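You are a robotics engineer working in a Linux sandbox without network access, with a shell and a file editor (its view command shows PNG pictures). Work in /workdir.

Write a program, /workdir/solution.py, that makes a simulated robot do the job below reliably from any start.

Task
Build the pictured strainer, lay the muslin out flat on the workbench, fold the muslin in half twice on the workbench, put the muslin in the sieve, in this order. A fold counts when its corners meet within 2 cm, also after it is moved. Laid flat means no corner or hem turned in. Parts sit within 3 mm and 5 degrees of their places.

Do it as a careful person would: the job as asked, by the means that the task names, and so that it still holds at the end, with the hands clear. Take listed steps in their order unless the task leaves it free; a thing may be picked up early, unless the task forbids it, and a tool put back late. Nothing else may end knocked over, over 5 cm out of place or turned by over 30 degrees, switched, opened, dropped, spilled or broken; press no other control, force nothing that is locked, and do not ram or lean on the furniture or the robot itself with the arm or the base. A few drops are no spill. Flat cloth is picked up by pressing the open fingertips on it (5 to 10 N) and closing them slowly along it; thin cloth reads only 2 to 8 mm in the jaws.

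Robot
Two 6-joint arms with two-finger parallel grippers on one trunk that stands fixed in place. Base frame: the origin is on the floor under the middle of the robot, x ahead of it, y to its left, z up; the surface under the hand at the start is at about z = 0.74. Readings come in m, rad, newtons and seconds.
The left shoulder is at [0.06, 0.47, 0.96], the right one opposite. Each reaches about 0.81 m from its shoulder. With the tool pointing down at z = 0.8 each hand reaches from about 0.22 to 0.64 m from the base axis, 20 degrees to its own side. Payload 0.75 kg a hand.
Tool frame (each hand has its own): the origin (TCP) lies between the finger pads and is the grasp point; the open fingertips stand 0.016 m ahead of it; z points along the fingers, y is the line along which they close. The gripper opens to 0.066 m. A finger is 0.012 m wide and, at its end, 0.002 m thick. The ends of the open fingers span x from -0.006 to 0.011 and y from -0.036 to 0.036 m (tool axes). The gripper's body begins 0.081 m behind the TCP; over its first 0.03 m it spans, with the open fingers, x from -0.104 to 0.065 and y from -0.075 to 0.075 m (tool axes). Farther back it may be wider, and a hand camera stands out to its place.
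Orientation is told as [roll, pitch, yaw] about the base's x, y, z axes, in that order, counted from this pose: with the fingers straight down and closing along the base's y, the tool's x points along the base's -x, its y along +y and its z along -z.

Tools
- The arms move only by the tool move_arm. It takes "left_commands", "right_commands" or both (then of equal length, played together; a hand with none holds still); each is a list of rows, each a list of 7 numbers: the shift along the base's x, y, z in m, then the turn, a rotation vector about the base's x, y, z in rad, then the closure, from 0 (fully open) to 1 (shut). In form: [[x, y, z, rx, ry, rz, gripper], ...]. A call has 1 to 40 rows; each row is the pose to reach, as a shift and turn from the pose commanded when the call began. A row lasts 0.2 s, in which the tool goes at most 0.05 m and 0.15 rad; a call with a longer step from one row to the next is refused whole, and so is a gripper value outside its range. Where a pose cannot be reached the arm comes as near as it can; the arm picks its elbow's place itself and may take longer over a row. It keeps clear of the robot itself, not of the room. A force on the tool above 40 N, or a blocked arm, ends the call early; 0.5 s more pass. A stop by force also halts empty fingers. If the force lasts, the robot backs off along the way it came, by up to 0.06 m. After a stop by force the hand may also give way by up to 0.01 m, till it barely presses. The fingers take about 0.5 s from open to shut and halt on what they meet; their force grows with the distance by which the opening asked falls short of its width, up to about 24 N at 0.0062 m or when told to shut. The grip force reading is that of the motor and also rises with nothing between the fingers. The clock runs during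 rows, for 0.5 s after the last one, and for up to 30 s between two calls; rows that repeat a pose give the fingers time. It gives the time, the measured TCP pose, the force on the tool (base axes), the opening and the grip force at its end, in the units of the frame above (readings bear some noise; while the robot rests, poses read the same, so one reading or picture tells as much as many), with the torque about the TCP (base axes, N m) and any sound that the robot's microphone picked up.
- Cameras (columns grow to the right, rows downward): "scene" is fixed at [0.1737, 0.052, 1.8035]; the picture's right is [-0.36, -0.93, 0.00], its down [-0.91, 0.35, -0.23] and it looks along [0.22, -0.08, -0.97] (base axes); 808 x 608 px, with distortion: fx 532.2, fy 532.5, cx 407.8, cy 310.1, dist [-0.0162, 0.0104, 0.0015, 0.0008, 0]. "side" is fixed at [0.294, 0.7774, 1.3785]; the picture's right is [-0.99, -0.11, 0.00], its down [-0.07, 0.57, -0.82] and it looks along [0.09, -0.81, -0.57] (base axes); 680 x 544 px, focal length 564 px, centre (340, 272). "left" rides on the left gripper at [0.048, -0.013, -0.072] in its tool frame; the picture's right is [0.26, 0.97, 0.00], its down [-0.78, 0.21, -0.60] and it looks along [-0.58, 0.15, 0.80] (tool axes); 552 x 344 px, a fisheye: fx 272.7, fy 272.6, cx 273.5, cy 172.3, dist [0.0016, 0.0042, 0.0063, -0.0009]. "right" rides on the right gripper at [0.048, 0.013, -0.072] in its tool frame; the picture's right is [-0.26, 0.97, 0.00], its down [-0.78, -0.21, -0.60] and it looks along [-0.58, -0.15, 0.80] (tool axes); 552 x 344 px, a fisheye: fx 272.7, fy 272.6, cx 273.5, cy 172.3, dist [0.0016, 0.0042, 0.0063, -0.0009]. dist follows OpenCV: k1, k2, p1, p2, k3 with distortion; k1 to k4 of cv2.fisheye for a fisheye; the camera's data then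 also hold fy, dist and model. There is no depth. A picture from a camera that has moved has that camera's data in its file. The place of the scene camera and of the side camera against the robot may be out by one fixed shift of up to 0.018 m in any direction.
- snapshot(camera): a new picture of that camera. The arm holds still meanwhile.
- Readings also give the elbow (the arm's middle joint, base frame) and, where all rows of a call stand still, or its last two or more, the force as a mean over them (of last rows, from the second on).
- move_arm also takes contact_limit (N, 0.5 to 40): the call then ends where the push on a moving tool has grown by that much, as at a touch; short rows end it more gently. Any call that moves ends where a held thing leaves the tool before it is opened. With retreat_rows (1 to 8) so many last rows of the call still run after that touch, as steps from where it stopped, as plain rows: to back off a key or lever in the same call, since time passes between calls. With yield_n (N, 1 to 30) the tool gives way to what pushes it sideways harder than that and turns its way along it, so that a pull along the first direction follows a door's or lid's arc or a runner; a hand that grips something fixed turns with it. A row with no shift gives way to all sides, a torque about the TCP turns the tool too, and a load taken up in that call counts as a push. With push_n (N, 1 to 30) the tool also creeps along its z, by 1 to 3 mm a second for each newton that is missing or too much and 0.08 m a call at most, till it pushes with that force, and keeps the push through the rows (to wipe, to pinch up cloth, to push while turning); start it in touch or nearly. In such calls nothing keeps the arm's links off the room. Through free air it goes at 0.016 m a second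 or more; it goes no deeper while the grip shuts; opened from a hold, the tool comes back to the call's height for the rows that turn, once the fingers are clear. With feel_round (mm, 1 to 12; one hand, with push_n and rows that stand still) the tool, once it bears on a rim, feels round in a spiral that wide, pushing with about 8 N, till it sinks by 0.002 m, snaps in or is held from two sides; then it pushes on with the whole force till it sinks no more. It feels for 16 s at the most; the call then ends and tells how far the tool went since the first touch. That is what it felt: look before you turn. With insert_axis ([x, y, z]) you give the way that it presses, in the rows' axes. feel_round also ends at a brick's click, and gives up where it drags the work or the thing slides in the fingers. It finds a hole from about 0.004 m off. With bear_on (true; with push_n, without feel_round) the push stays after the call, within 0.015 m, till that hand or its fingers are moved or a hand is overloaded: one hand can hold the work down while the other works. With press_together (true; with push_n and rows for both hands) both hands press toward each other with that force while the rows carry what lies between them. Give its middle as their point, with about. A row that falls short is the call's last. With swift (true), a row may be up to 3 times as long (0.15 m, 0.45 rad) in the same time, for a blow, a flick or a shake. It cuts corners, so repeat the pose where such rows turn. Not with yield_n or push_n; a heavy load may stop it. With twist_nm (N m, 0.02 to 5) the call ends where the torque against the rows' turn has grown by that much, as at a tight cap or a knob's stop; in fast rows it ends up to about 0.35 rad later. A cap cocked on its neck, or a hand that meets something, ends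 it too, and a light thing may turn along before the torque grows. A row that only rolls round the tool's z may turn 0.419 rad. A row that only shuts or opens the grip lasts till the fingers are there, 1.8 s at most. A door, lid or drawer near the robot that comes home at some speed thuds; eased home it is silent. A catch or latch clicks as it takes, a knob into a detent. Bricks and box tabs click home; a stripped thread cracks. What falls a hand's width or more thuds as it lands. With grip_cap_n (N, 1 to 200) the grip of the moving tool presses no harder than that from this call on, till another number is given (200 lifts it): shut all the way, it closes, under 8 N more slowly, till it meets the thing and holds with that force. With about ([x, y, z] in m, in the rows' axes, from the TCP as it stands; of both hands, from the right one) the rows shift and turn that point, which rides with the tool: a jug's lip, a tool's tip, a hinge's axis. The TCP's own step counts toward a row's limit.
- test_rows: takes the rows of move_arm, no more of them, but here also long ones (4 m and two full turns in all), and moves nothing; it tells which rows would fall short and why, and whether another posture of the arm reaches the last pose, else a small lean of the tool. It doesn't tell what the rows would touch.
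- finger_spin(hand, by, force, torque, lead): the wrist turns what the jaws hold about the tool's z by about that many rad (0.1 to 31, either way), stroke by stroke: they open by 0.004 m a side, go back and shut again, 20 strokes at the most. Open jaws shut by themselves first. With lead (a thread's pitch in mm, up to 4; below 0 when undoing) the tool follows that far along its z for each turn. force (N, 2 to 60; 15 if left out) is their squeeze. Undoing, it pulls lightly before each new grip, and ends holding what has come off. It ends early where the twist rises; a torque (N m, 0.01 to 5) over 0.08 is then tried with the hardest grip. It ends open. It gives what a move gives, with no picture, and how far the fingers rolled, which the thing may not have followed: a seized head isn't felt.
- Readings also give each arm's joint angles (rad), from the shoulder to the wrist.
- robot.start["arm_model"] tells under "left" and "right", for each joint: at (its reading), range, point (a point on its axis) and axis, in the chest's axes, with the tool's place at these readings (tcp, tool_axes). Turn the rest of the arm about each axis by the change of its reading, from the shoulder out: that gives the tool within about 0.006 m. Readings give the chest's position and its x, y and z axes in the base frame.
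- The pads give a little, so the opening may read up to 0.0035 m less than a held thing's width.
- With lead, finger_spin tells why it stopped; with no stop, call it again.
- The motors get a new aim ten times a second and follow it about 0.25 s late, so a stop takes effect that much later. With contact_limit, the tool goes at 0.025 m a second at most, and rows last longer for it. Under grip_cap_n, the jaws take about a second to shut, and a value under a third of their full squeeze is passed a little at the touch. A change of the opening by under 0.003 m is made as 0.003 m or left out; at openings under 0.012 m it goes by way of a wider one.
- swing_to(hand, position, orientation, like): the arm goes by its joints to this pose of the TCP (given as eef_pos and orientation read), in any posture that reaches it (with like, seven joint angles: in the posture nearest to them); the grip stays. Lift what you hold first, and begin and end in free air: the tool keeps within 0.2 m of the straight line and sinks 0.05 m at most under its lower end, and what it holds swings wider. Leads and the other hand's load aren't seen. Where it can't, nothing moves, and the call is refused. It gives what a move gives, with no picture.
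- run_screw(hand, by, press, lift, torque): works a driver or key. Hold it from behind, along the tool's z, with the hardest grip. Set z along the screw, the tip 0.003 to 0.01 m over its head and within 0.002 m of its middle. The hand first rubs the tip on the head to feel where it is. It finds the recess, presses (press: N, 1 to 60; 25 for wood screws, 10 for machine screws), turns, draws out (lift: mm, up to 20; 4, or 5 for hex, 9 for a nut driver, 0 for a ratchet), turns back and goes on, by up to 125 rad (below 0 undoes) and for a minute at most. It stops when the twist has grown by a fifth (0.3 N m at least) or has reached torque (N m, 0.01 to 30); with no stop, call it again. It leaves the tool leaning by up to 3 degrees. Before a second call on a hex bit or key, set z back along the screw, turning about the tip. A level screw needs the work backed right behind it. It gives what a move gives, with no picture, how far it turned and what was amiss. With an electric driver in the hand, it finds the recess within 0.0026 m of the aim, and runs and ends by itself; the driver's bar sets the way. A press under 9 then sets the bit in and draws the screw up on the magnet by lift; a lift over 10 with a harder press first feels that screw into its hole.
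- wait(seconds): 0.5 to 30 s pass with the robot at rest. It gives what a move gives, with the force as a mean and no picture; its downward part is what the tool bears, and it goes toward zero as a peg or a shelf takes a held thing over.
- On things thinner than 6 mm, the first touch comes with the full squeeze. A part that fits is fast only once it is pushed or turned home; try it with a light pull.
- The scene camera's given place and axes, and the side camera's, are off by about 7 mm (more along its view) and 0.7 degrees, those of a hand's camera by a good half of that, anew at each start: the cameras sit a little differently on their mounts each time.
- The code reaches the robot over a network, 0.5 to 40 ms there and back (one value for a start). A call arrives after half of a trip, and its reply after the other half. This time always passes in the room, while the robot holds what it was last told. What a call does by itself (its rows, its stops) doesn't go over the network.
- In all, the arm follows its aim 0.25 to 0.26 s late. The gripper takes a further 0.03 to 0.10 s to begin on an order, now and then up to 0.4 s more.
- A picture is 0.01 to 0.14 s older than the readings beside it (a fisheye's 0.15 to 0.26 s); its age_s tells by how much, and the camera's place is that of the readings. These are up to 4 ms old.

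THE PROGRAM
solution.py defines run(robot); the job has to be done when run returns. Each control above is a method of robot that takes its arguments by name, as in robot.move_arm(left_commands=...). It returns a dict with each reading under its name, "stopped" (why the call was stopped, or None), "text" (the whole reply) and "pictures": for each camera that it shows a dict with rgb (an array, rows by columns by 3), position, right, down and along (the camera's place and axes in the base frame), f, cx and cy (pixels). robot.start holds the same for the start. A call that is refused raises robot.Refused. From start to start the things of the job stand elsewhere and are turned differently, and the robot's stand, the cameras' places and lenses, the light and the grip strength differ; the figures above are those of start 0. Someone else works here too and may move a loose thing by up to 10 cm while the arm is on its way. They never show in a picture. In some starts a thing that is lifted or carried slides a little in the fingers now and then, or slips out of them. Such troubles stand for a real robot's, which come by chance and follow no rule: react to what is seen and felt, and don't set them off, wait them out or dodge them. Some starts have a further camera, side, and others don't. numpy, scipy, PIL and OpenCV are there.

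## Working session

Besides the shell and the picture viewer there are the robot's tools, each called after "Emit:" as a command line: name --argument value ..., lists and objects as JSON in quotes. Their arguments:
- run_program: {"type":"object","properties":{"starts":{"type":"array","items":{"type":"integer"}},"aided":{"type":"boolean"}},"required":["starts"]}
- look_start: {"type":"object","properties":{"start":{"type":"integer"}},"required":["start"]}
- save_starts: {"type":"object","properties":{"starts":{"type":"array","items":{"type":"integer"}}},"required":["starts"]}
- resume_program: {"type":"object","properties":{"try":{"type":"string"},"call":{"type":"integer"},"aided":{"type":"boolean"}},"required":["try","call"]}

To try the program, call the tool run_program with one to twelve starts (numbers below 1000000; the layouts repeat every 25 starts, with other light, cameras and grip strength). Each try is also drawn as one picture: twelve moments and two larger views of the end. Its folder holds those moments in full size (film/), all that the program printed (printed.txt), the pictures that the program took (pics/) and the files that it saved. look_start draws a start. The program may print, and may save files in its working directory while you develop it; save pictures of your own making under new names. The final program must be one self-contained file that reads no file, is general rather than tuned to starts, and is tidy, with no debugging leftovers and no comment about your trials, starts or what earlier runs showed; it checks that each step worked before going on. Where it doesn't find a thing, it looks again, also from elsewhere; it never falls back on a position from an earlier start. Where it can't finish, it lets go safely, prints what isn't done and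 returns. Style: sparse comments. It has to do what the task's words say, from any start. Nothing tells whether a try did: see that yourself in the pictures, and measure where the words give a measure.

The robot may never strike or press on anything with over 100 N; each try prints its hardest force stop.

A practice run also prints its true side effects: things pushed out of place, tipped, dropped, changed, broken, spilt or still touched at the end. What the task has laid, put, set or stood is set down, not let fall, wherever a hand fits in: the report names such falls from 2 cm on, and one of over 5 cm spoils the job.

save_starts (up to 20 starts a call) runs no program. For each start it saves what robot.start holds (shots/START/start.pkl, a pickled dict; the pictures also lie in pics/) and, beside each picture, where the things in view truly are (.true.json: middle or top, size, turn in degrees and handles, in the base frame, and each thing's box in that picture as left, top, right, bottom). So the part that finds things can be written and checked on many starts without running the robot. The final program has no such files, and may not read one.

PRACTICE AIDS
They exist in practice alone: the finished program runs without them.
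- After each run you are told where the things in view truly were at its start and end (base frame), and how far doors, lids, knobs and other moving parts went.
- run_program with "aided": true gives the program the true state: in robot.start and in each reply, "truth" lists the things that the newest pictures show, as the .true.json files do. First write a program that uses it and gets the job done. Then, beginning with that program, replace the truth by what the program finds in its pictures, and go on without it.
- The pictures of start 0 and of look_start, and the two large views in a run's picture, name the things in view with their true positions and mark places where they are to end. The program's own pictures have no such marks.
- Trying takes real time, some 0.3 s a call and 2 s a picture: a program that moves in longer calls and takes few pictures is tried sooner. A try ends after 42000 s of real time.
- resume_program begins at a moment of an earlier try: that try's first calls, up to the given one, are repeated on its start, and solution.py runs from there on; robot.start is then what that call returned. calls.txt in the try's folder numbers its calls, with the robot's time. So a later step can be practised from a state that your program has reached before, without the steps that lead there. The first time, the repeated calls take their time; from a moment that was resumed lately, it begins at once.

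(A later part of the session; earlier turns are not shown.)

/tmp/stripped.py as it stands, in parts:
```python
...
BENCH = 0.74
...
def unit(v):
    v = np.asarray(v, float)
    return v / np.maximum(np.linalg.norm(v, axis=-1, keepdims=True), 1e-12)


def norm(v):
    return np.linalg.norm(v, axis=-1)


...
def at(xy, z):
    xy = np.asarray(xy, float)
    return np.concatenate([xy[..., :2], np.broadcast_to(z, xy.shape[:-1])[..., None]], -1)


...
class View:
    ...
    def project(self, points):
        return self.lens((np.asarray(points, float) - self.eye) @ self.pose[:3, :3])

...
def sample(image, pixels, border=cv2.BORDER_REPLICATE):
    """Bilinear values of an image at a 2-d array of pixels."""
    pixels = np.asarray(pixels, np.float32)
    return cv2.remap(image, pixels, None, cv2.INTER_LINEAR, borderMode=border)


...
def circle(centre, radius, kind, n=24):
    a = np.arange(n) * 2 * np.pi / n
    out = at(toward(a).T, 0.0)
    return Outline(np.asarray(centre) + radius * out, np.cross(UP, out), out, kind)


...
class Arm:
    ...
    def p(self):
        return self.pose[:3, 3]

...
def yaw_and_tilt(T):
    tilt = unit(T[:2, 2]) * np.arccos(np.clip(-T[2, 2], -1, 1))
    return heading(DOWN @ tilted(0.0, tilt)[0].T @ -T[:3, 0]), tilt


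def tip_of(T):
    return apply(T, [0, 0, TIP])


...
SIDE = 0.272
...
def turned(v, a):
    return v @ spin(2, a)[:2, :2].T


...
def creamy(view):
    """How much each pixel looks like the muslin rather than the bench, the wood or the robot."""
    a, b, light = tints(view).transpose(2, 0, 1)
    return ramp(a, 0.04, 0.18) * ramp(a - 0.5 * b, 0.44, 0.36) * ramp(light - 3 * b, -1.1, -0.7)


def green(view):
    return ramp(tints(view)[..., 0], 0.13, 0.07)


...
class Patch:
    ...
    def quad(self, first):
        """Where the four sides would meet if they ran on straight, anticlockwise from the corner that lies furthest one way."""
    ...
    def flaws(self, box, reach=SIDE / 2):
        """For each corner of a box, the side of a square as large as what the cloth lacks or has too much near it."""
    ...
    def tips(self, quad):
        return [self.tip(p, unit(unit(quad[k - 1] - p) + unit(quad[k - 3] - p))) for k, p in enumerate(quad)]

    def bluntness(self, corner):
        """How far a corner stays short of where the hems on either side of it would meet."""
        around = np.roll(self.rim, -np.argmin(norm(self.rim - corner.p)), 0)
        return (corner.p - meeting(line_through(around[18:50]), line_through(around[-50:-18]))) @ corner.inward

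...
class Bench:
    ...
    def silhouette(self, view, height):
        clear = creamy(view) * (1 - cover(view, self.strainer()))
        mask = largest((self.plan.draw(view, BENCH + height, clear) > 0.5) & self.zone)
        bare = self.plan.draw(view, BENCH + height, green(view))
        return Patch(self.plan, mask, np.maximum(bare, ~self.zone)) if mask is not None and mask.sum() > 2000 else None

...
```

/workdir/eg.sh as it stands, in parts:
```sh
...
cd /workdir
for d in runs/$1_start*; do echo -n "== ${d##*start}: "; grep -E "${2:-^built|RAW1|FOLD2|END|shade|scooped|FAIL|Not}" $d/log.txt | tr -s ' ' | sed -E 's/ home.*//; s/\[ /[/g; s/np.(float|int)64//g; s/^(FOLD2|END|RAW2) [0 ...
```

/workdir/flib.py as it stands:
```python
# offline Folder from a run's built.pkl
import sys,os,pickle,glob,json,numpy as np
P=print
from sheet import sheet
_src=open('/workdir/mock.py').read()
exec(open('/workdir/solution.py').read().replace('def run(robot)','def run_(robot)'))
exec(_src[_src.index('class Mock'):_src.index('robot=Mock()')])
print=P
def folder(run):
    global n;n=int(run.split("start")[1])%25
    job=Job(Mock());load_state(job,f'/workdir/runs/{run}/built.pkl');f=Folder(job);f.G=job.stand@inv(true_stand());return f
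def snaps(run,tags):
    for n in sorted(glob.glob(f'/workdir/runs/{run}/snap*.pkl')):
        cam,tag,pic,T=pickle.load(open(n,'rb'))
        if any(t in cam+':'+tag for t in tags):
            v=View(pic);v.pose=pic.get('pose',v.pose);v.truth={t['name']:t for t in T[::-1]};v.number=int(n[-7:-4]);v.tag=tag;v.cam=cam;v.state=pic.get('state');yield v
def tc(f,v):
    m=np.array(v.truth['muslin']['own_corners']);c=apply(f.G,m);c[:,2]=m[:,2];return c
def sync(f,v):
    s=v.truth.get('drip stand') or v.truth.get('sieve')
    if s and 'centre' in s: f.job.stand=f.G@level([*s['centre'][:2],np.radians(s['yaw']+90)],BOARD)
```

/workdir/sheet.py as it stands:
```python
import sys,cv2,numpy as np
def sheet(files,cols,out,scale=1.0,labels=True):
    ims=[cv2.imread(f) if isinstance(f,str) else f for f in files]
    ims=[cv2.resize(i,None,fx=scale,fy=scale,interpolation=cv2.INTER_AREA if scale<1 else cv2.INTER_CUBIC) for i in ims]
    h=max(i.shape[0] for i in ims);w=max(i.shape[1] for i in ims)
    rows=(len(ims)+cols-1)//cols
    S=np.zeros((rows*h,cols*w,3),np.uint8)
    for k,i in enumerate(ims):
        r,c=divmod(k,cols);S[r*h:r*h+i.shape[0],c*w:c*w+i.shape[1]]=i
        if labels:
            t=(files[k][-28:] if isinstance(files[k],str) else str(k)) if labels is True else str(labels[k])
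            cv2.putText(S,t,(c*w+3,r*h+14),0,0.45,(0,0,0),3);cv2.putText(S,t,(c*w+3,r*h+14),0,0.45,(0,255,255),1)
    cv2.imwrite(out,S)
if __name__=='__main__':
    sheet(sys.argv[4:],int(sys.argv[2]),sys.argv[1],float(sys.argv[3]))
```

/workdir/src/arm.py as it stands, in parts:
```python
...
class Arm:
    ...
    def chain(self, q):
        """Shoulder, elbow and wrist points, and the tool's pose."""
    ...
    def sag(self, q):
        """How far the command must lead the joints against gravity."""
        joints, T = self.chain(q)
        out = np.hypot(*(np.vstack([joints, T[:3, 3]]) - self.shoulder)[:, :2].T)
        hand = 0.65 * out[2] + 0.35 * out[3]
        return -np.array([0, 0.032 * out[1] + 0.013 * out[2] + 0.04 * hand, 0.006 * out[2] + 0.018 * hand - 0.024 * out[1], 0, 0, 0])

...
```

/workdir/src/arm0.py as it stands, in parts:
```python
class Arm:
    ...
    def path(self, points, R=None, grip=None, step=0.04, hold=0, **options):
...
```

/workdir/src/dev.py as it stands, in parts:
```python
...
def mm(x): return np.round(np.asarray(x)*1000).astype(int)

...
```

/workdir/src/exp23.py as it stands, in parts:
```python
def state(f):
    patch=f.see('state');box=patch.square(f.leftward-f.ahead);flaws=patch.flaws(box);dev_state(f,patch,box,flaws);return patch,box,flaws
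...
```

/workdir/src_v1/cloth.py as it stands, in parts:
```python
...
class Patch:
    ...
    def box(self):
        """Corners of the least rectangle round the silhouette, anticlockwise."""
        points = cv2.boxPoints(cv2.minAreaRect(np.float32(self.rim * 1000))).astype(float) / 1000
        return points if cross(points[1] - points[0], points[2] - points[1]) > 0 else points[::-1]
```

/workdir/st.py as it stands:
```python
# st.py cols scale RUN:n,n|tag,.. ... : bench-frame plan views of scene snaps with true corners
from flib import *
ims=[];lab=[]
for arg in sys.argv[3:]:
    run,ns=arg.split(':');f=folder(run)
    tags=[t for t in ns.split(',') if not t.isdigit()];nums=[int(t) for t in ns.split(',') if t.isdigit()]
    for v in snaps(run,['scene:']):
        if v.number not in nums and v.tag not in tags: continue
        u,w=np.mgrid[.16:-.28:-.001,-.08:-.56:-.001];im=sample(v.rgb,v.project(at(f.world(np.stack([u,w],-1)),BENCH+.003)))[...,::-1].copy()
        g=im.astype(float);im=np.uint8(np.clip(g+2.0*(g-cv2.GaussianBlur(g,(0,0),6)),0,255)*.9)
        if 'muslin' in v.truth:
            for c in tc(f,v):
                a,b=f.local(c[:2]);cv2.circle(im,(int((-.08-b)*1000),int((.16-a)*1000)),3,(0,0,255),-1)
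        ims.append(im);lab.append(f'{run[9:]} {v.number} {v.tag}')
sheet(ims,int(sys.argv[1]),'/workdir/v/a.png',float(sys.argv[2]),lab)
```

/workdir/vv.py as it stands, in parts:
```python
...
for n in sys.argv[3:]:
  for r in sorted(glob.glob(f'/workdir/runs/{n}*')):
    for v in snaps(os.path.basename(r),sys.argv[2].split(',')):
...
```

View /workdir/v/a.png

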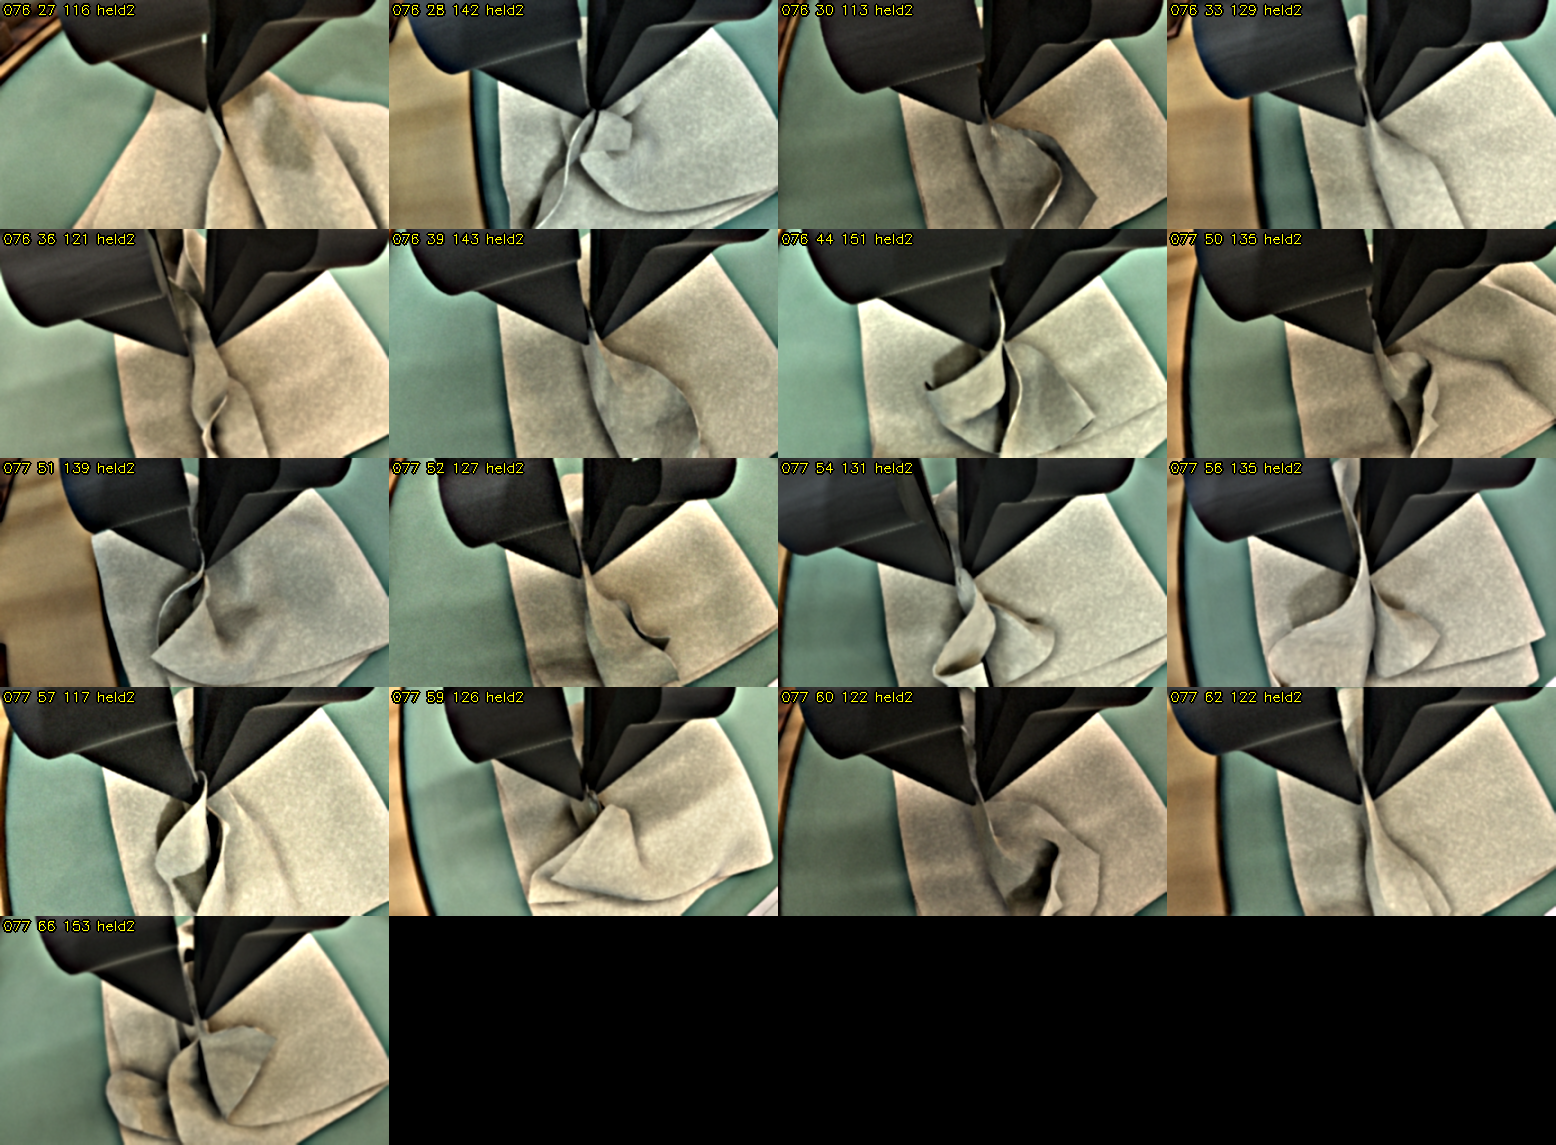

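```bash
cd /workdir && grep -A12 "pinch B0" runs/077_start50/log.txt | head -14; python3 - <<'EOF'
from flib import *
ims=[];lab=[]
for r in ('077_start50','077_start52','077_start60'):
    for v in snaps(r,['rolled','held2']):
        if v.cam=='scene':
            u=v.project(np.array(v.truth['muslin']['centre']));x,y=int(u[0]-110),int(u[1]-69);im=cv2.resize(v.rgb[y:y+138,x:x+221,::-1],(552,344),interpolation=cv2.INTER_CUBIC)
        else: im=v.rgb[::-1,::-1,::-1].copy()
        ims.append(im);lab.append(f'{r[9:]} {v.number} {v.tag}')
sheet(ims,4,'/workdir/v/a.png',.7,lab)
EOF
```

```text
  pinch B0 r1.8 t40 s0 # 124
  raised 1.8 tilt 0.84 [-36  -8  60] [-54 -44   1] # 126
  raised 1.8 tilt 0.85 [-34   6  55] [ -55 -104    1] # 128
  rolled 1.8 tilt 0.02 [-37  -9  39] [ -38 -151    1] # 130
  left behind 0.27 0.68
  stub [ 2 -8]
  held2 1.8 tilt -0.0 [-36 -10  34] [ -87 -100    4] # 136
RAW2 501 [  8 -10] [12 -1] [ 22 -16] [ -28 -139] z [ 1  2 19  3] gap 143 143 # 137
  slide 5 [-38 -73] 45 miss [2 3]
  slide 5 [42  0] 0 miss [1 1]
COMB 526 [  -6 -113] [3 1] [28  8] [  77 -116] z [ 1  2 10  5] gap 140 140 # 140
  shade 582 1441 # 141
  shade 0 109 # 142
```

View /workdir/v/a.png

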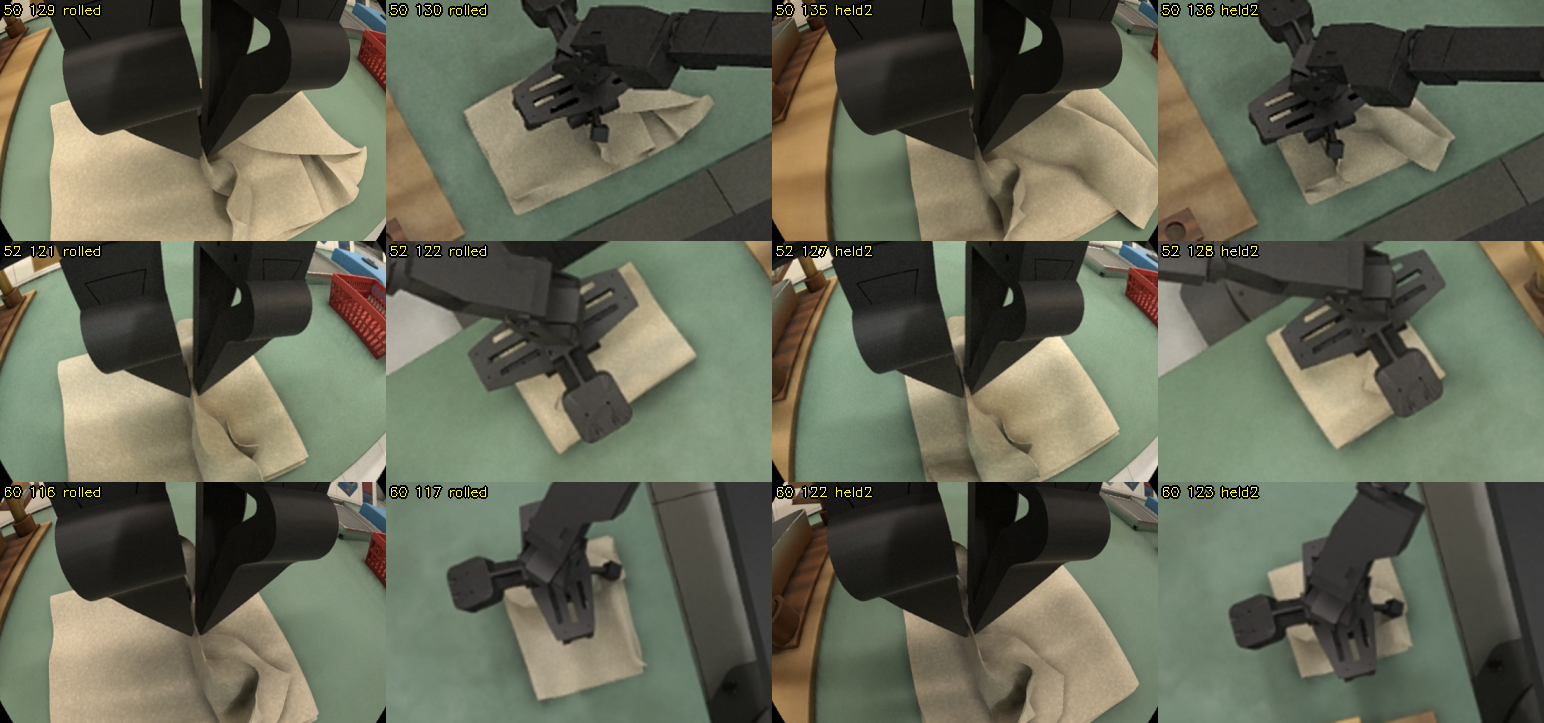

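```bash
cd /workdir && cat > t90.py <<'EOF'
from flib import *
for r in sorted(sum([glob.glob(f'/workdir/runs/{n}_start*') for n in sys.argv[1:]],[])):
    run=os.path.basename(r)
    if not os.path.exists(r+'/built.pkl'): continue
    f=folder(run);out=[]
    for v in snaps(run,['folded','raised','rolled','raw2']):
        if v.tag=='raw2': break
        if v.tag=='folded':
            sync(f,v);p=f.silhouette(v,.005);box=p.quad(f.leftward-f.ahead)
            L=norm(np.roll(box,-1,0)-box);ang=[np.degrees(np.arccos(unit(box[k-1]-box[k])@unit(box[k-3]-box[k])))-90 for k in range(4)]
            places=box[0]+np.mgrid[0.012:L[0]-.012:0.001,0.012:min(L[1],L[3])-.015:0.001].T@unit(box[[1,3]]-box[0])
            light=ndimage.gaussian_filter(sample(np.float32(v.rgb)[...,2],v.project(at(places,BENCH+0.004))),2);dark=light/ndimage.grey_closing(light,25)
            out+=[mm(L-[SIDE,SIDE/2]*2),np.round(ang).astype(int),mm(p.flaws(box)),mm([p.bluntness(t) for t in p.tips(box)]),'shade',(dark<.92).sum(),(dark[:,-80:]<.92).sum(),'|'];continue
        px=v.project(at(box[1]+np.mgrid[0.008:0.025:0.002,0.015:0.06:0.002].T@unit(box[[0,2]]-box[1]),BENCH+.002))
        out.append(f'{v.cam[0]}{sample(creamy(v),px).mean()*10:.0f}/{sample(green(v),px).mean()*10:.0f}')
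    if out: P(run[9:],*out)
EOF
python3 t90.py 076 077 | tr -s ' ' | sed 's/\[ /[/g'
```

```text
27 [5 2 6 -5] [0 1 -2 2] [6 1 3 0] [19 9 4 2] shade 583 450 | r10/0 s9/0 r0/10 s1/9 r0/0 s0/10
28 [8 3 13 -1] [7 -4 3 -6] [0 14 0 2] [6 15 2 5] shade 564 73 | r4/6 s0/10 r0/10 s0/10 r0/10 s0/10
30 [3 3 9 4] [2 1 -1 -2] [0 0 0 0] [6 4 4 3] shade 32 24 | r10/0 s0/3 r10/0 s1/2 r0/10 s0/10
33 [2 -2 9 6] [-1 4 -3 -1] [1 0 3 0] [-2 7 4 5] shade 659 0 | r10/0 s3/5 r0/10 s0/10 r0/10 s0/8
36 [4 1 7 -1] [1 0 0 -1] [4 0 7 3] [6 3 8 6] shade 147 54 | r10/0 s3/1 r10/0 s2/5 r0/10 s0/10
39 [11 2 9 5] [0 -1 1 -1] [11 2 0 0] [15 5 6 6] shade 342 233 | r10/0 s7/0 r10/0 s3/2 r0/10 s0/10
44 [16 -6 7 -10] [1 -5 4 -1] [8 8 0 5] [5 3 3 4] shade 2943 1134 | r8/0 s0/10 r10/0 s0/10 r0/10 s0/10
50 [8 4 6 3] [-1 0 0 1] [0 1 0 0] [3 4 2 3] shade 257 0 | r10/0 s6/0 r9/1 s1/0 r1/9 s2/7
51 [6 -2 8 -16] [5 -4 1 -2] [8 12 11 2] [-3 12 4 3] shade 3485 486 | r10/0 s0/9 r0/10 s0/10 r0/10 s0/6
52 [-1 -4 6 -4] [2 1 -1 -2] [7 3 2 0] [-1 5 2 4] shade 138 138 | r10/0 s0/10 r1/9 s0/10 r0/10 s0/10
54 [2 8 9 -12] [6 -2 -2 -2] [0 18 0 0] [5 3 4 2] shade 1348 132 | r10/0 s1/6 r8/2 s0/10 r0/10 s0/6
56 [5 5 7 -9] [5 -4 1 -2] [2 15 0 0] [9 3 5 2] shade 1606 790 | r10/0 s0/10 r0/10 s0/10 r0/10 s0/10
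57 [0 2 7 -2] [2 1 -1 -2] [0 0 0 5] [4 3 2 4] shade 227 16 | r10/0 s1/0 r0/10 s0/10 r0/10 s0/4
59 [10 -6 8 -2] [-2 1 0 1] [17 11 0 0] [-19 4 2 4] shade 3535 1268 | r10/0 s4/1 r10/0 s2/0 r0/10 s0/10
60 [4 0 6 -4] [1 0 -1 0] [0 0 3 2] [5 8 3 4] shade 68 44 | r10/0 s7/1 r10/0 s0/10 r0/10 s1/6
62 [0 1 4 2] [0 2 -2 0] [0 0 0 0] [3 4 4 3] shade 131 0 | r10/0 s1/6 r0/10 s0/0 r0/10 s0/10
66 [3 -1 6 4] [5 -4 5 -6] [0 15 14 13] [6 -7 16 4] shade 2228 504 | r9/1 s1/7 r0/10 s0/10 r0/10 s1/0
```

```bash
cd /workdir && for s in 50 54 62 63 65 66; do echo -n "== $s: "; sed '/^RAW1/q' runs/077_start$s/log.txt | grep -E "^state|iron|turn|relay|spread|SLIP|wipe|pull|stretch|pinch " | tr -s ' ' | sed -E 's/ at \[.*//; s/z[0-9-]+//g; s/ # [0-9]+//; s/ s-?[0-9]+//g; s/ t[0-9]+//g; s/^state//; s/pinch //' | tr '\n' ';'; echo; done | cut -c1-1500
```

```text
== 50:  261 0.26; spread 1; 306 0.35; spread -1; T0 l1.6 r1.6; stretch [0, 0, 0, -1, 0, -1, 0] 331; 372 0.51 126/353 93/33 3/4 81/8; spread -1; T0 l2.2 r0.8; T1 r1.6; stretch [1, 6, 12] 252; 418 0.73 85/91 86/100 4/4 6/4; iron; 441 0.98 4/2 0/2 2/7 7/9; H0 l1.6 r1.8;
== 54:  226 0.23; spread 1; H0 l2.4 r2.0; stretch [2, 10] 215; 266 0.83 47/37 39/48 3/9 47/42; iron; 288 0.95 2/3 9/7 3/6 32/30; turn; 329 0.94 11/13 2/9 6/7 36/28; iron; 349 0.95 5/3 4/16 29/25 3/7; relay 0 B; H0 l2.0 r1.6; stretch [0, 1, 9] 259; 379 0.99 7/6 4/7 17/19 3/4; turn; 431 0.98 2/2 11/25 2/4 6/1; H0 l2.0 r2.4;
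== 62:  260 0.23; spread 1; H0 l1.9 r1.6; stretch [0, 3, 6] 241; 310 0.69 68/35 27/7 59/43 87/87; iron; 332 0.82 1/5 69/58 53/44 6/0; wipe; 355 0.82 2/7 69/47 52/44 8/3; turn; 397 0.95 6/7 5/7 8/1 6/7; H0 l2.1 r1.6;
== 63:  230 0.21; spread 1; H0 l1.7 r1.7; STOP 254.1 lead<hoist<lay<spread<flatte in row 3 (left hand): the held thing left th; SLIP lead; 270 0.34; spread -1; T0 l2.0 r0.0; T1 r1.7; stretch [1, 8] 221; 321 0.66 82/71 83/129 12/10 64/37; iron; 344 0.77 78/71 21/20 1/20 80/47; wipe; wipe; 372 0.76 51/50 39/13 57/55 47/43; iron; 394 0.79 76/74 4/17 0/19 73/32; wipe; 413 0.77 78/79 4/16 0/20 73/34; turn; 454 0.87 54/28 45/24 0/16 2/16; iron; 477 0.89 41/18 41/22 -1/17 4/18; iron; 500 0.89 40/18 41/22 -2/18 5/20; wipe; wipe; 533 0.87 48/22 47/25 -1/16 4/19; relay -1 B; H0 l1.7 r1.7; stretch [13] 183; 602 0.85 56/54 53/92 1/5 8/10; iron;
== 65:  257 0.23; spread 1; H0 l1.7 r2.0; SHORT 294.1 lead<hoist<lay<spread<flatte left row 16: the arm is stretched; ; stretch [1, 2, 8] 237; SHORT 300.5 lead<lay<spread<flatten<work left row 1: the arm is stretched; s; 328 0.26; spread -1; 373 0.31; spread -1; 417 0.31; spread 0; T0 r1.8; 452 0.29; spread 1; H0 l3.4 r1.8; SHORT 465.4 lead<hoist<lay<spread<flatte left row 15: the arm is stretched; ; stretch [1, 2, 0, 1, 4, 9] 315; SHORT 474.9 lead<lay<spread<flatten<work left row 1: the arm is stretched; s; 495 0.31; spread -1; T0 l8.5 r2.2; STOP 525.0 stretch<lay<spread<flatten<w in row 2 (right hand): the held thing left t; SLIP stretch; SHORT 535.5 put_down<flatten<work<_run_c left row 17: the arm is stretched; ; 544 0.21; spread -1; T0 l3.5 r1.4; stretch [-2, 17] 172; 595 0.7 74/94 9/14 38/8 96/66; iron; 617 0.95 2/4 3/12 5/4 6/6;
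== 66:  211 0.21; spread 1; H0 l0.0 r2.0; H1 l0.0; H2 l0.0; SLIP take; 246 0.21; spread -1; T0 l3.7 r2.0; stretch [1, 0, 4, 3, 9] 280; 297 0.33; spread -1; T0 l3.5 r1.8; stretch [19] 157; 328 0.28; spread 0; STOP 342.6 stroke<pinch<take<spread<fla in row 2 (right hand): the held thing left t; T0 r0.8; T1 r0.0; T2 r2.2; 374 0.34; spread 1; H0 l2.5 r2.2; stretch [8] 194; 401 0.62 86/133 7/10 45/16 107/99; iron; 423 0.87 59/87 2/8 1/10 27/12; pull; 434 0.86 56/83 6/9 0/10 26/11; iron; 457 0.87 57/80 2/8 0/10 18/5; wipe; 474 0.92 5/6 5/10 1/11 14/7; 475 0.92 6/6 4/9 1/11 14/7; H0 l1.8 r1.8;
```

```bash
cd /workdir && cat > t91.py <<'EOF'
# t91.py tag RUNNO..: packets in plan with true tips
from flib import *
ims=[];lab=[]
for r in sorted(sum([glob.glob(f'/workdir/runs/{n}*') for n in sys.argv[2:]],[])):
    run=os.path.basename(r)
    if not os.path.exists(r+'/built.pkl'): continue
    f=folder(run)
    for v in snaps(run,['scene:'+sys.argv[1]]):
        sync(f,v);p=f.silhouette(v,.005);box=p.quad(.3*f.leftward-f.ahead);c=tc(f,v)
        A=unit(box[[1,3]]-box[0]);A[1]=turned(A[0],np.pi/2);g=np.mgrid[-.025:.165:.0007,.165:-.025:-.0007].T
        im=sample(v.rgb,v.project(at(box[0]+g@A,BENCH+.005)))[...,::-1].astype(float);im=cv2.GaussianBlur(im,(0,0),1.5)
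        im=np.uint8(np.clip((im+2.0*(im-cv2.GaussianBlur(im,(0,0),10)))*170/np.median(im[100:170,100:170]),0,255))
        for q in (c[:,:2]-box[0])@A.T: cv2.circle(im,(int((q[0]+.025)/.0007),int((.165-q[1])/.0007)),2,(0,0,255),-1)
        L=norm(np.roll(box,-1,0)-box)
        ims.append(im);lab.append(f'{run[9:]} g{mm(norm(c[:,None,:2]-c[:,:2]).max())} {mm(L-SIDE/2)}'.replace('  ',' '))
sheet(ims,6,'/workdir/v/a.png',.95,lab)
EOF
python3 t91.py fold2 076 077
```

```text
(no output)
```

View /workdir/v/a.png

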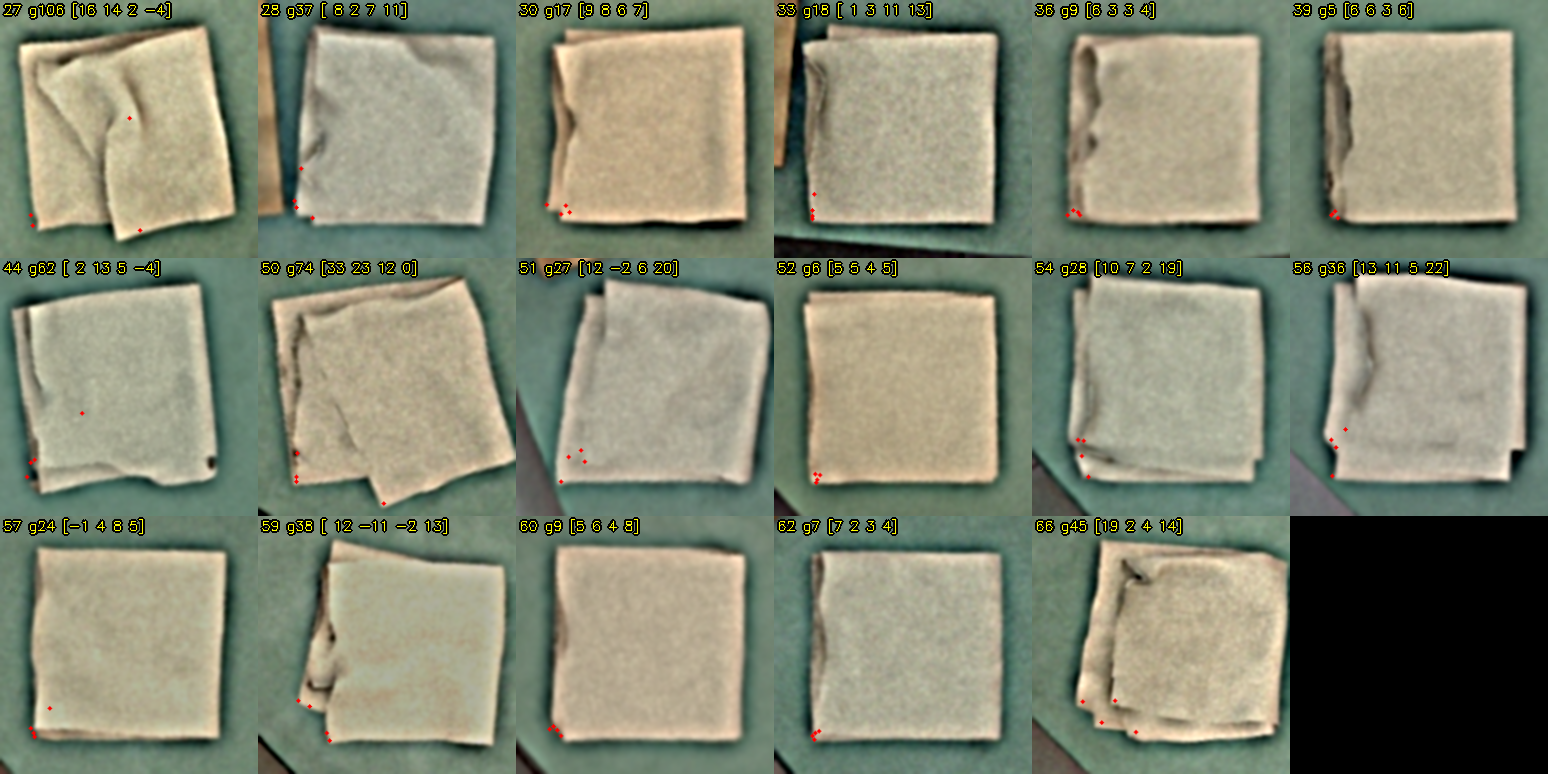

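```bash
cd /workdir && python3 st.py 8 0.42 077_start65:state,hang 077_start63:state 077_start50:heap; sed -n 1,14p runs/077_start65/log.txt | cut -c1-150
```

```text
built 239 home [-216 -142]
strainer 0.65 [51 56] 0
state 257 0.23 # 82
  spread 1
  slide 2 [-173   73] 0 miss [6 2]
  slide 2 [-7 33] 0 miss [3 0]
  pinch H0 l1.7 t11 s18 r2.0 t14 s5 # 89
   SHORT 294.1 lead<hoist<lay<spread<flatte left row 16: the arm is stretched; 
  stretch [1, 2, 8] 237
  hang [253 226] f 4 5
   SHORT 300.5 lead<lay<spread<flatten<work left row 1: the arm is stretched; s
state 328 0.26 # 92
  spread -1
  slide 2 [-8 25] 0 miss [1 2]
```

View /workdir/v/a.png

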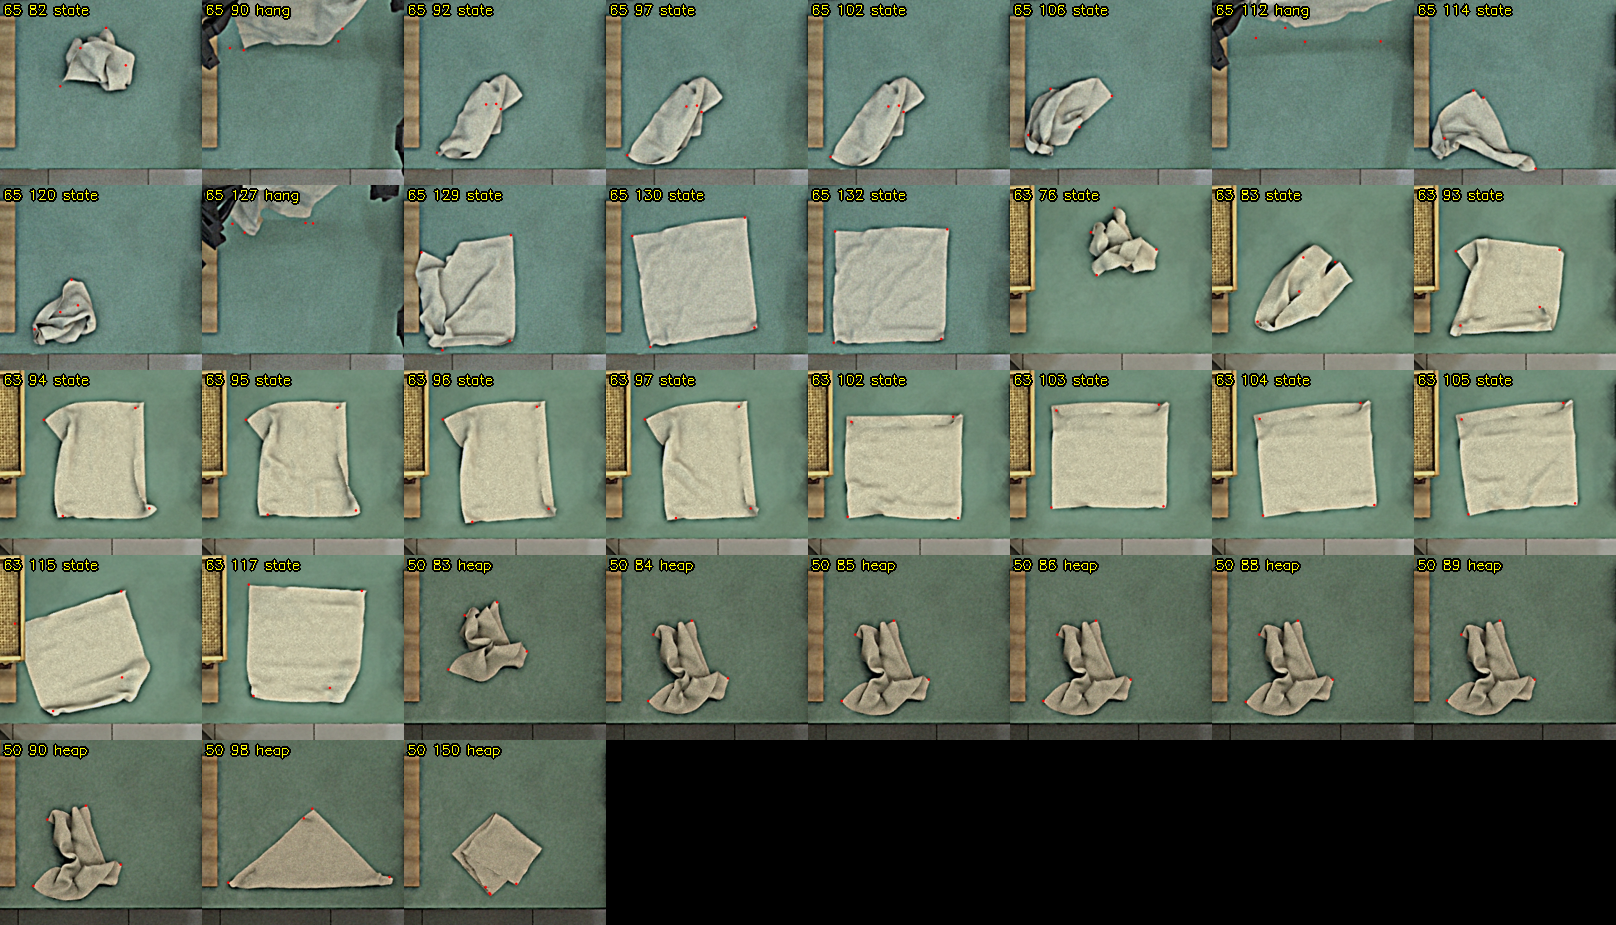

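```bash
cd /workdir && sed -n 1,120p src/arm.py; awk '$0~/ (29[0-9]|30[0-9])\.[0-9]/' runs/077_start65/calls.txt | cut -c1-160 | head -14; python3 - <<'EOF'
from flib import *
f=folder('077_start65');a=f.left
P(a.errors)
for v in snaps('077_start65',['scene:hang']):
    s=v.state['left'];P(s['q'],tip_of(s['pose']),norm(a.chain(s['q'])[0][2]-a.shoulder),yaw_and_tilt(s['pose']),a.sag(s['q']))
EOF
grep -c SHORT runs/07[67]*/log.txt | tr '\n' ' ' | sed 's/runs.//g; s/.log.txt//g'
```

```text
HAND = 0.2
UPPER, FORE, KINK = np.hypot(0.06, 0.3), 0.3, np.arctan2(0.06, 0.3)
LOW = np.array([-2.9, -1.7, 0.45, -2.9, -1.7, -2.9])
HIGH = np.array([2.9, 1.19, 2.95, 2.9, 2.1, 2.9])
STICTION = np.array([3.0, 18.0, 7.0, 1.0, 4.0, 3.5]) * 1e-3
STIFFNESS = np.array([60.0, 150.0, 330.0, 30.0, 60.0, 30.0])
PAD = np.array([0.0025, 0.0, 0.0])


def spin(axis, a):
    c, s = np.cos(a), np.sin(a)
    return np.array([[c, 0, s], [0, 1, 0], [-s, 0, c]] if axis == 1 else [[c, -s, 0], [s, c, 0], [0, 0, 1]])


def between(A, B, t):
    return frame(rot(t * rotvec(B[:3, :3] @ A[:3, :3].T)) @ A[:3, :3], A[:3, 3] + t * (B[:3, 3] - A[:3, 3]))


def apart(A, B):
    return norm(B[:3, 3] - A[:3, 3]), norm(rotvec(B[:3, :3] @ A[:3, :3].T))


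def shifted(T, d):
    return frame(T[:3, :3], T[:3, 3] + d)


class Arm:
    """One arm's kinematics and state. Poses are those of the pads' middle, with the joints' errors taken out."""

    def __init__(self, name, start):
        self.name, self.side = name, 1 if name == 'left' else -1
        self.shoulder = np.array(start['arm_model'][name]['point'][1]) + start['chest position']
        self.errors = np.zeros(6)
        self.read(start)
        self.aim, self.synced = self.told, False
        self.bias, self.stiction, self.drag = np.array([0, 0.005, 0.002, 0, 0.001, 0]), STICTION.copy(), np.zeros(6)
        self.grip = float(np.clip(1 - self.width / GAPE, 0, 1))
        self.mount = self.nominal = inv(self.pose) @ View(start['pictures'][name]).pose

    def read(self, reply):
        n, s = self.name, -self.side
        self.told = told = frame(Rotation.from_euler('xyz', reply[n + '_orientation']).as_matrix() @ DOWN, reply[n + '_eef_pos'])
        joints = np.array(reply[n + '_joint angles'])[[0, 1, 3, 4, 5, 6]] * [s, 1, 1, s, 1, s]
        self.q = self.ik(shifted(told, told[:3, :3] @ PAD), joints)
        if np.abs(self.q - joints).max() > 0.02:
            self.q = joints
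        self.force = np.array(reply[n + '_force'])
        self.width = reply[n + '_width']

    def chain(self, q):
        """Shoulder, elbow and wrist points, and the tool's pose."""
        R = spin(2, q[0]) @ spin(1, q[1])
        elbow = self.shoulder + R @ [0.06, 0.0, 0.3]
        R = R @ spin(1, q[2])
        wrist = elbow + FORE * R[:, 2]
        R = R @ spin(2, q[3]) @ spin(1, q[4]) @ spin(2, q[5])
        return np.array([self.shoulder, elbow, wrist]), frame(R, wrist + R @ (PAD + [0, 0, HAND]))

    def fk(self, q):
        return self.chain(q)[1]

    def ik(self, T, near=None):
        near, most = (np.zeros(6), 2.3) if near is None else (near, np.pi / 2)
        w = apply(T, -PAD - [0, 0, HAND]) - self.shoulder
        bend = np.arccos(np.clip((w @ w - UPPER ** 2 - FORE ** 2) / (2 * UPPER * FORE), -1, 1))
        lift = np.arctan2(np.hypot(w[0], w[1]), w[2]) - np.arctan2(FORE * np.sin(bend), UPPER + FORE * np.cos(bend))
        M = (spin(2, heading(w)) @ spin(1, lift + bend)).T @ T[:3, :3]
        pitch, roll = np.arccos(np.clip(M[2, 2], -1, 1)), np.arctan2(M[1, 2], M[0, 2])
        if abs(wrap(roll - near[3])) > most:
            pitch, roll = -pitch, roll + np.pi
        roll = near[3] + wrap(roll - near[3])
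        twist = heading(((spin(2, roll) @ spin(1, pitch)).T @ M)[:, 0])
        return np.array([heading(w), lift - KINK, bend + KINK, roll, pitch, near[5] + wrap(twist - near[5])])

    def reaches(self, T, margin=0.0):
        q = self.ik(T) - self.errors
        return bool(np.all(q > LOW + margin) and np.all(q < HIGH - margin) and (q[4] > 0.3 or abs(np.sin(q[3]) * np.sin(q[4])) < 0.04))

    def awkward(self, R, p):
        """A cost for each of many poses: infinite out of range, and growing as the wrist straightens out of the arm's plane."""
        w = p - R @ (PAD + [0, 0, HAND]) - self.shoulder
        bend = np.arccos(np.clip((norm(w) ** 2 - UPPER ** 2 - FORE ** 2) / (2 * UPPER * FORE), -1, 1))
        lift = np.arctan2(norm(w[:, :2]), w[:, 2]) - np.arctan2(FORE * np.sin(bend), UPPER + FORE * np.cos(bend))
        out = at(unit(w[:, :2]), 0.0)
        forearm = np.sin(lift + bend)[:, None] * out + np.cos(lift + bend)[:, None] * UP
        across = np.cross(UP, out)
        aside, under, along = (np.sum(R[:, :, 2] * axis, -1) for axis in (across, np.cross(across, forearm), forearm))
        pitch, roll = np.arccos(np.clip(along, -1, 1)), np.abs(np.arctan2(aside, under))
        fine = (lift - KINK - self.errors[1] < HIGH[1]) & (pitch < HIGH[4] - 0.1) & (((pitch > 0.38) & (roll < 1.9)) | (np.abs(aside) < 0.012))
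        return np.where(fine, np.maximum(0.6 - pitch, 0) + 0.3 * np.maximum(roll - 0.8, 0), np.inf)

    @property
    def pose(self):
        return self.fk(self.q + self.errors)

    @property
    def p(self):
        return self.pose[:3, 3]

    @property
    def tip(self):
        return apply(self.pose, [0, 0, TIP])

    def sag(self, q):
        """How far the command must lead the joints against gravity."""
        joints, T = self.chain(q)
        out = np.hypot(*(np.vstack([joints, T[:3, 3]]) - self.shoulder)[:, :2].T)
        hand = 0.65 * out[2] + 0.35 * out[3]
        return -np.array([0, 0.032 * out[1] + 0.013 * out[2] + 0.04 * hand, 0.006 * out[2] + 0.018 * hand - 0.024 * out[1], 0, 0, 0])

    def strain(self, q, force):
        """How far the command must lead the joints for the hand to push with a force."""
        torque = np.array([(self.fk(q + d) - self.fk(q))[:3, 3] @ force for d in np.eye(6) * 1e-6]) / 1e-6
        return torque / STIFFNESS

    def guess_aim(self, stuck, beyond=0.0):
        """After a stop or a row that fell short, the commanded pose can only be guessed from the joints."""
        C = self.fk(self.q + self.sag(self.q) + self.bias + stuck * self.stiction * self.drag)
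207 294.1 s move_arm
208 295.5 s move_arm
209 296.5 s move_arm
210 297.6 s move_arm
211 298.7 s move_arm
212 298.7 s snapshot
213 298.8 s snapshot
214 300.5 s move_arm
215 301.4 s move_arm
216 302.1 s move_arm
217 302.8 s move_arm
218 303.5 s move_arm
219 304.5 s move_arm
220 305.2 s move_arm
[ 0.0092 -0.0015  0.0033  0.      0.0382  0.0476]
[-0.902  1.065  0.59   0.99  -0.042 -0.403] [ 0.5657 -0.1568  1.0074] 0.5943049041215205 (np.float64(-1.5302907148380263), array([ 0.929 , -1.1609])) [-0.     -0.0434 -0.0084 -0.     -0.     -0.    ]
[-0.902  1.065  0.6    1.121 -0.042 -0.538] [ 0.5653 -0.1565  1.0022] 0.5937066108154458 (np.float64(-1.5264813468620613), array([ 0.9222, -1.153 ])) [-0.     -0.0434 -0.0084 -0.     -0.     -0.    ]
[-0.9131  1.0341  0.5596 -0.0362  0.1073  2.6444] [ 0.5557 -0.1599  1.0205] 0.5960321492040275 (np.float64(2.7186268391561503), array([ 0.8605, -1.1052])) [-0.     -0.0432 -0.0084 -0.     -0.     -0.    ]
076_start27:0 076_start28:0 076_start30:0 076_start33:0 076_start36:0 076_start39:1 076_start41:1 076_start44:0 077_start50:0 077_start51:0 077_start52:1 077_start54:1 077_start56:1 077_start57:0 077_start59:2 077_start60:0 077_start62:0 077_start63:0 077_start65:6 077_start66:0 
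```

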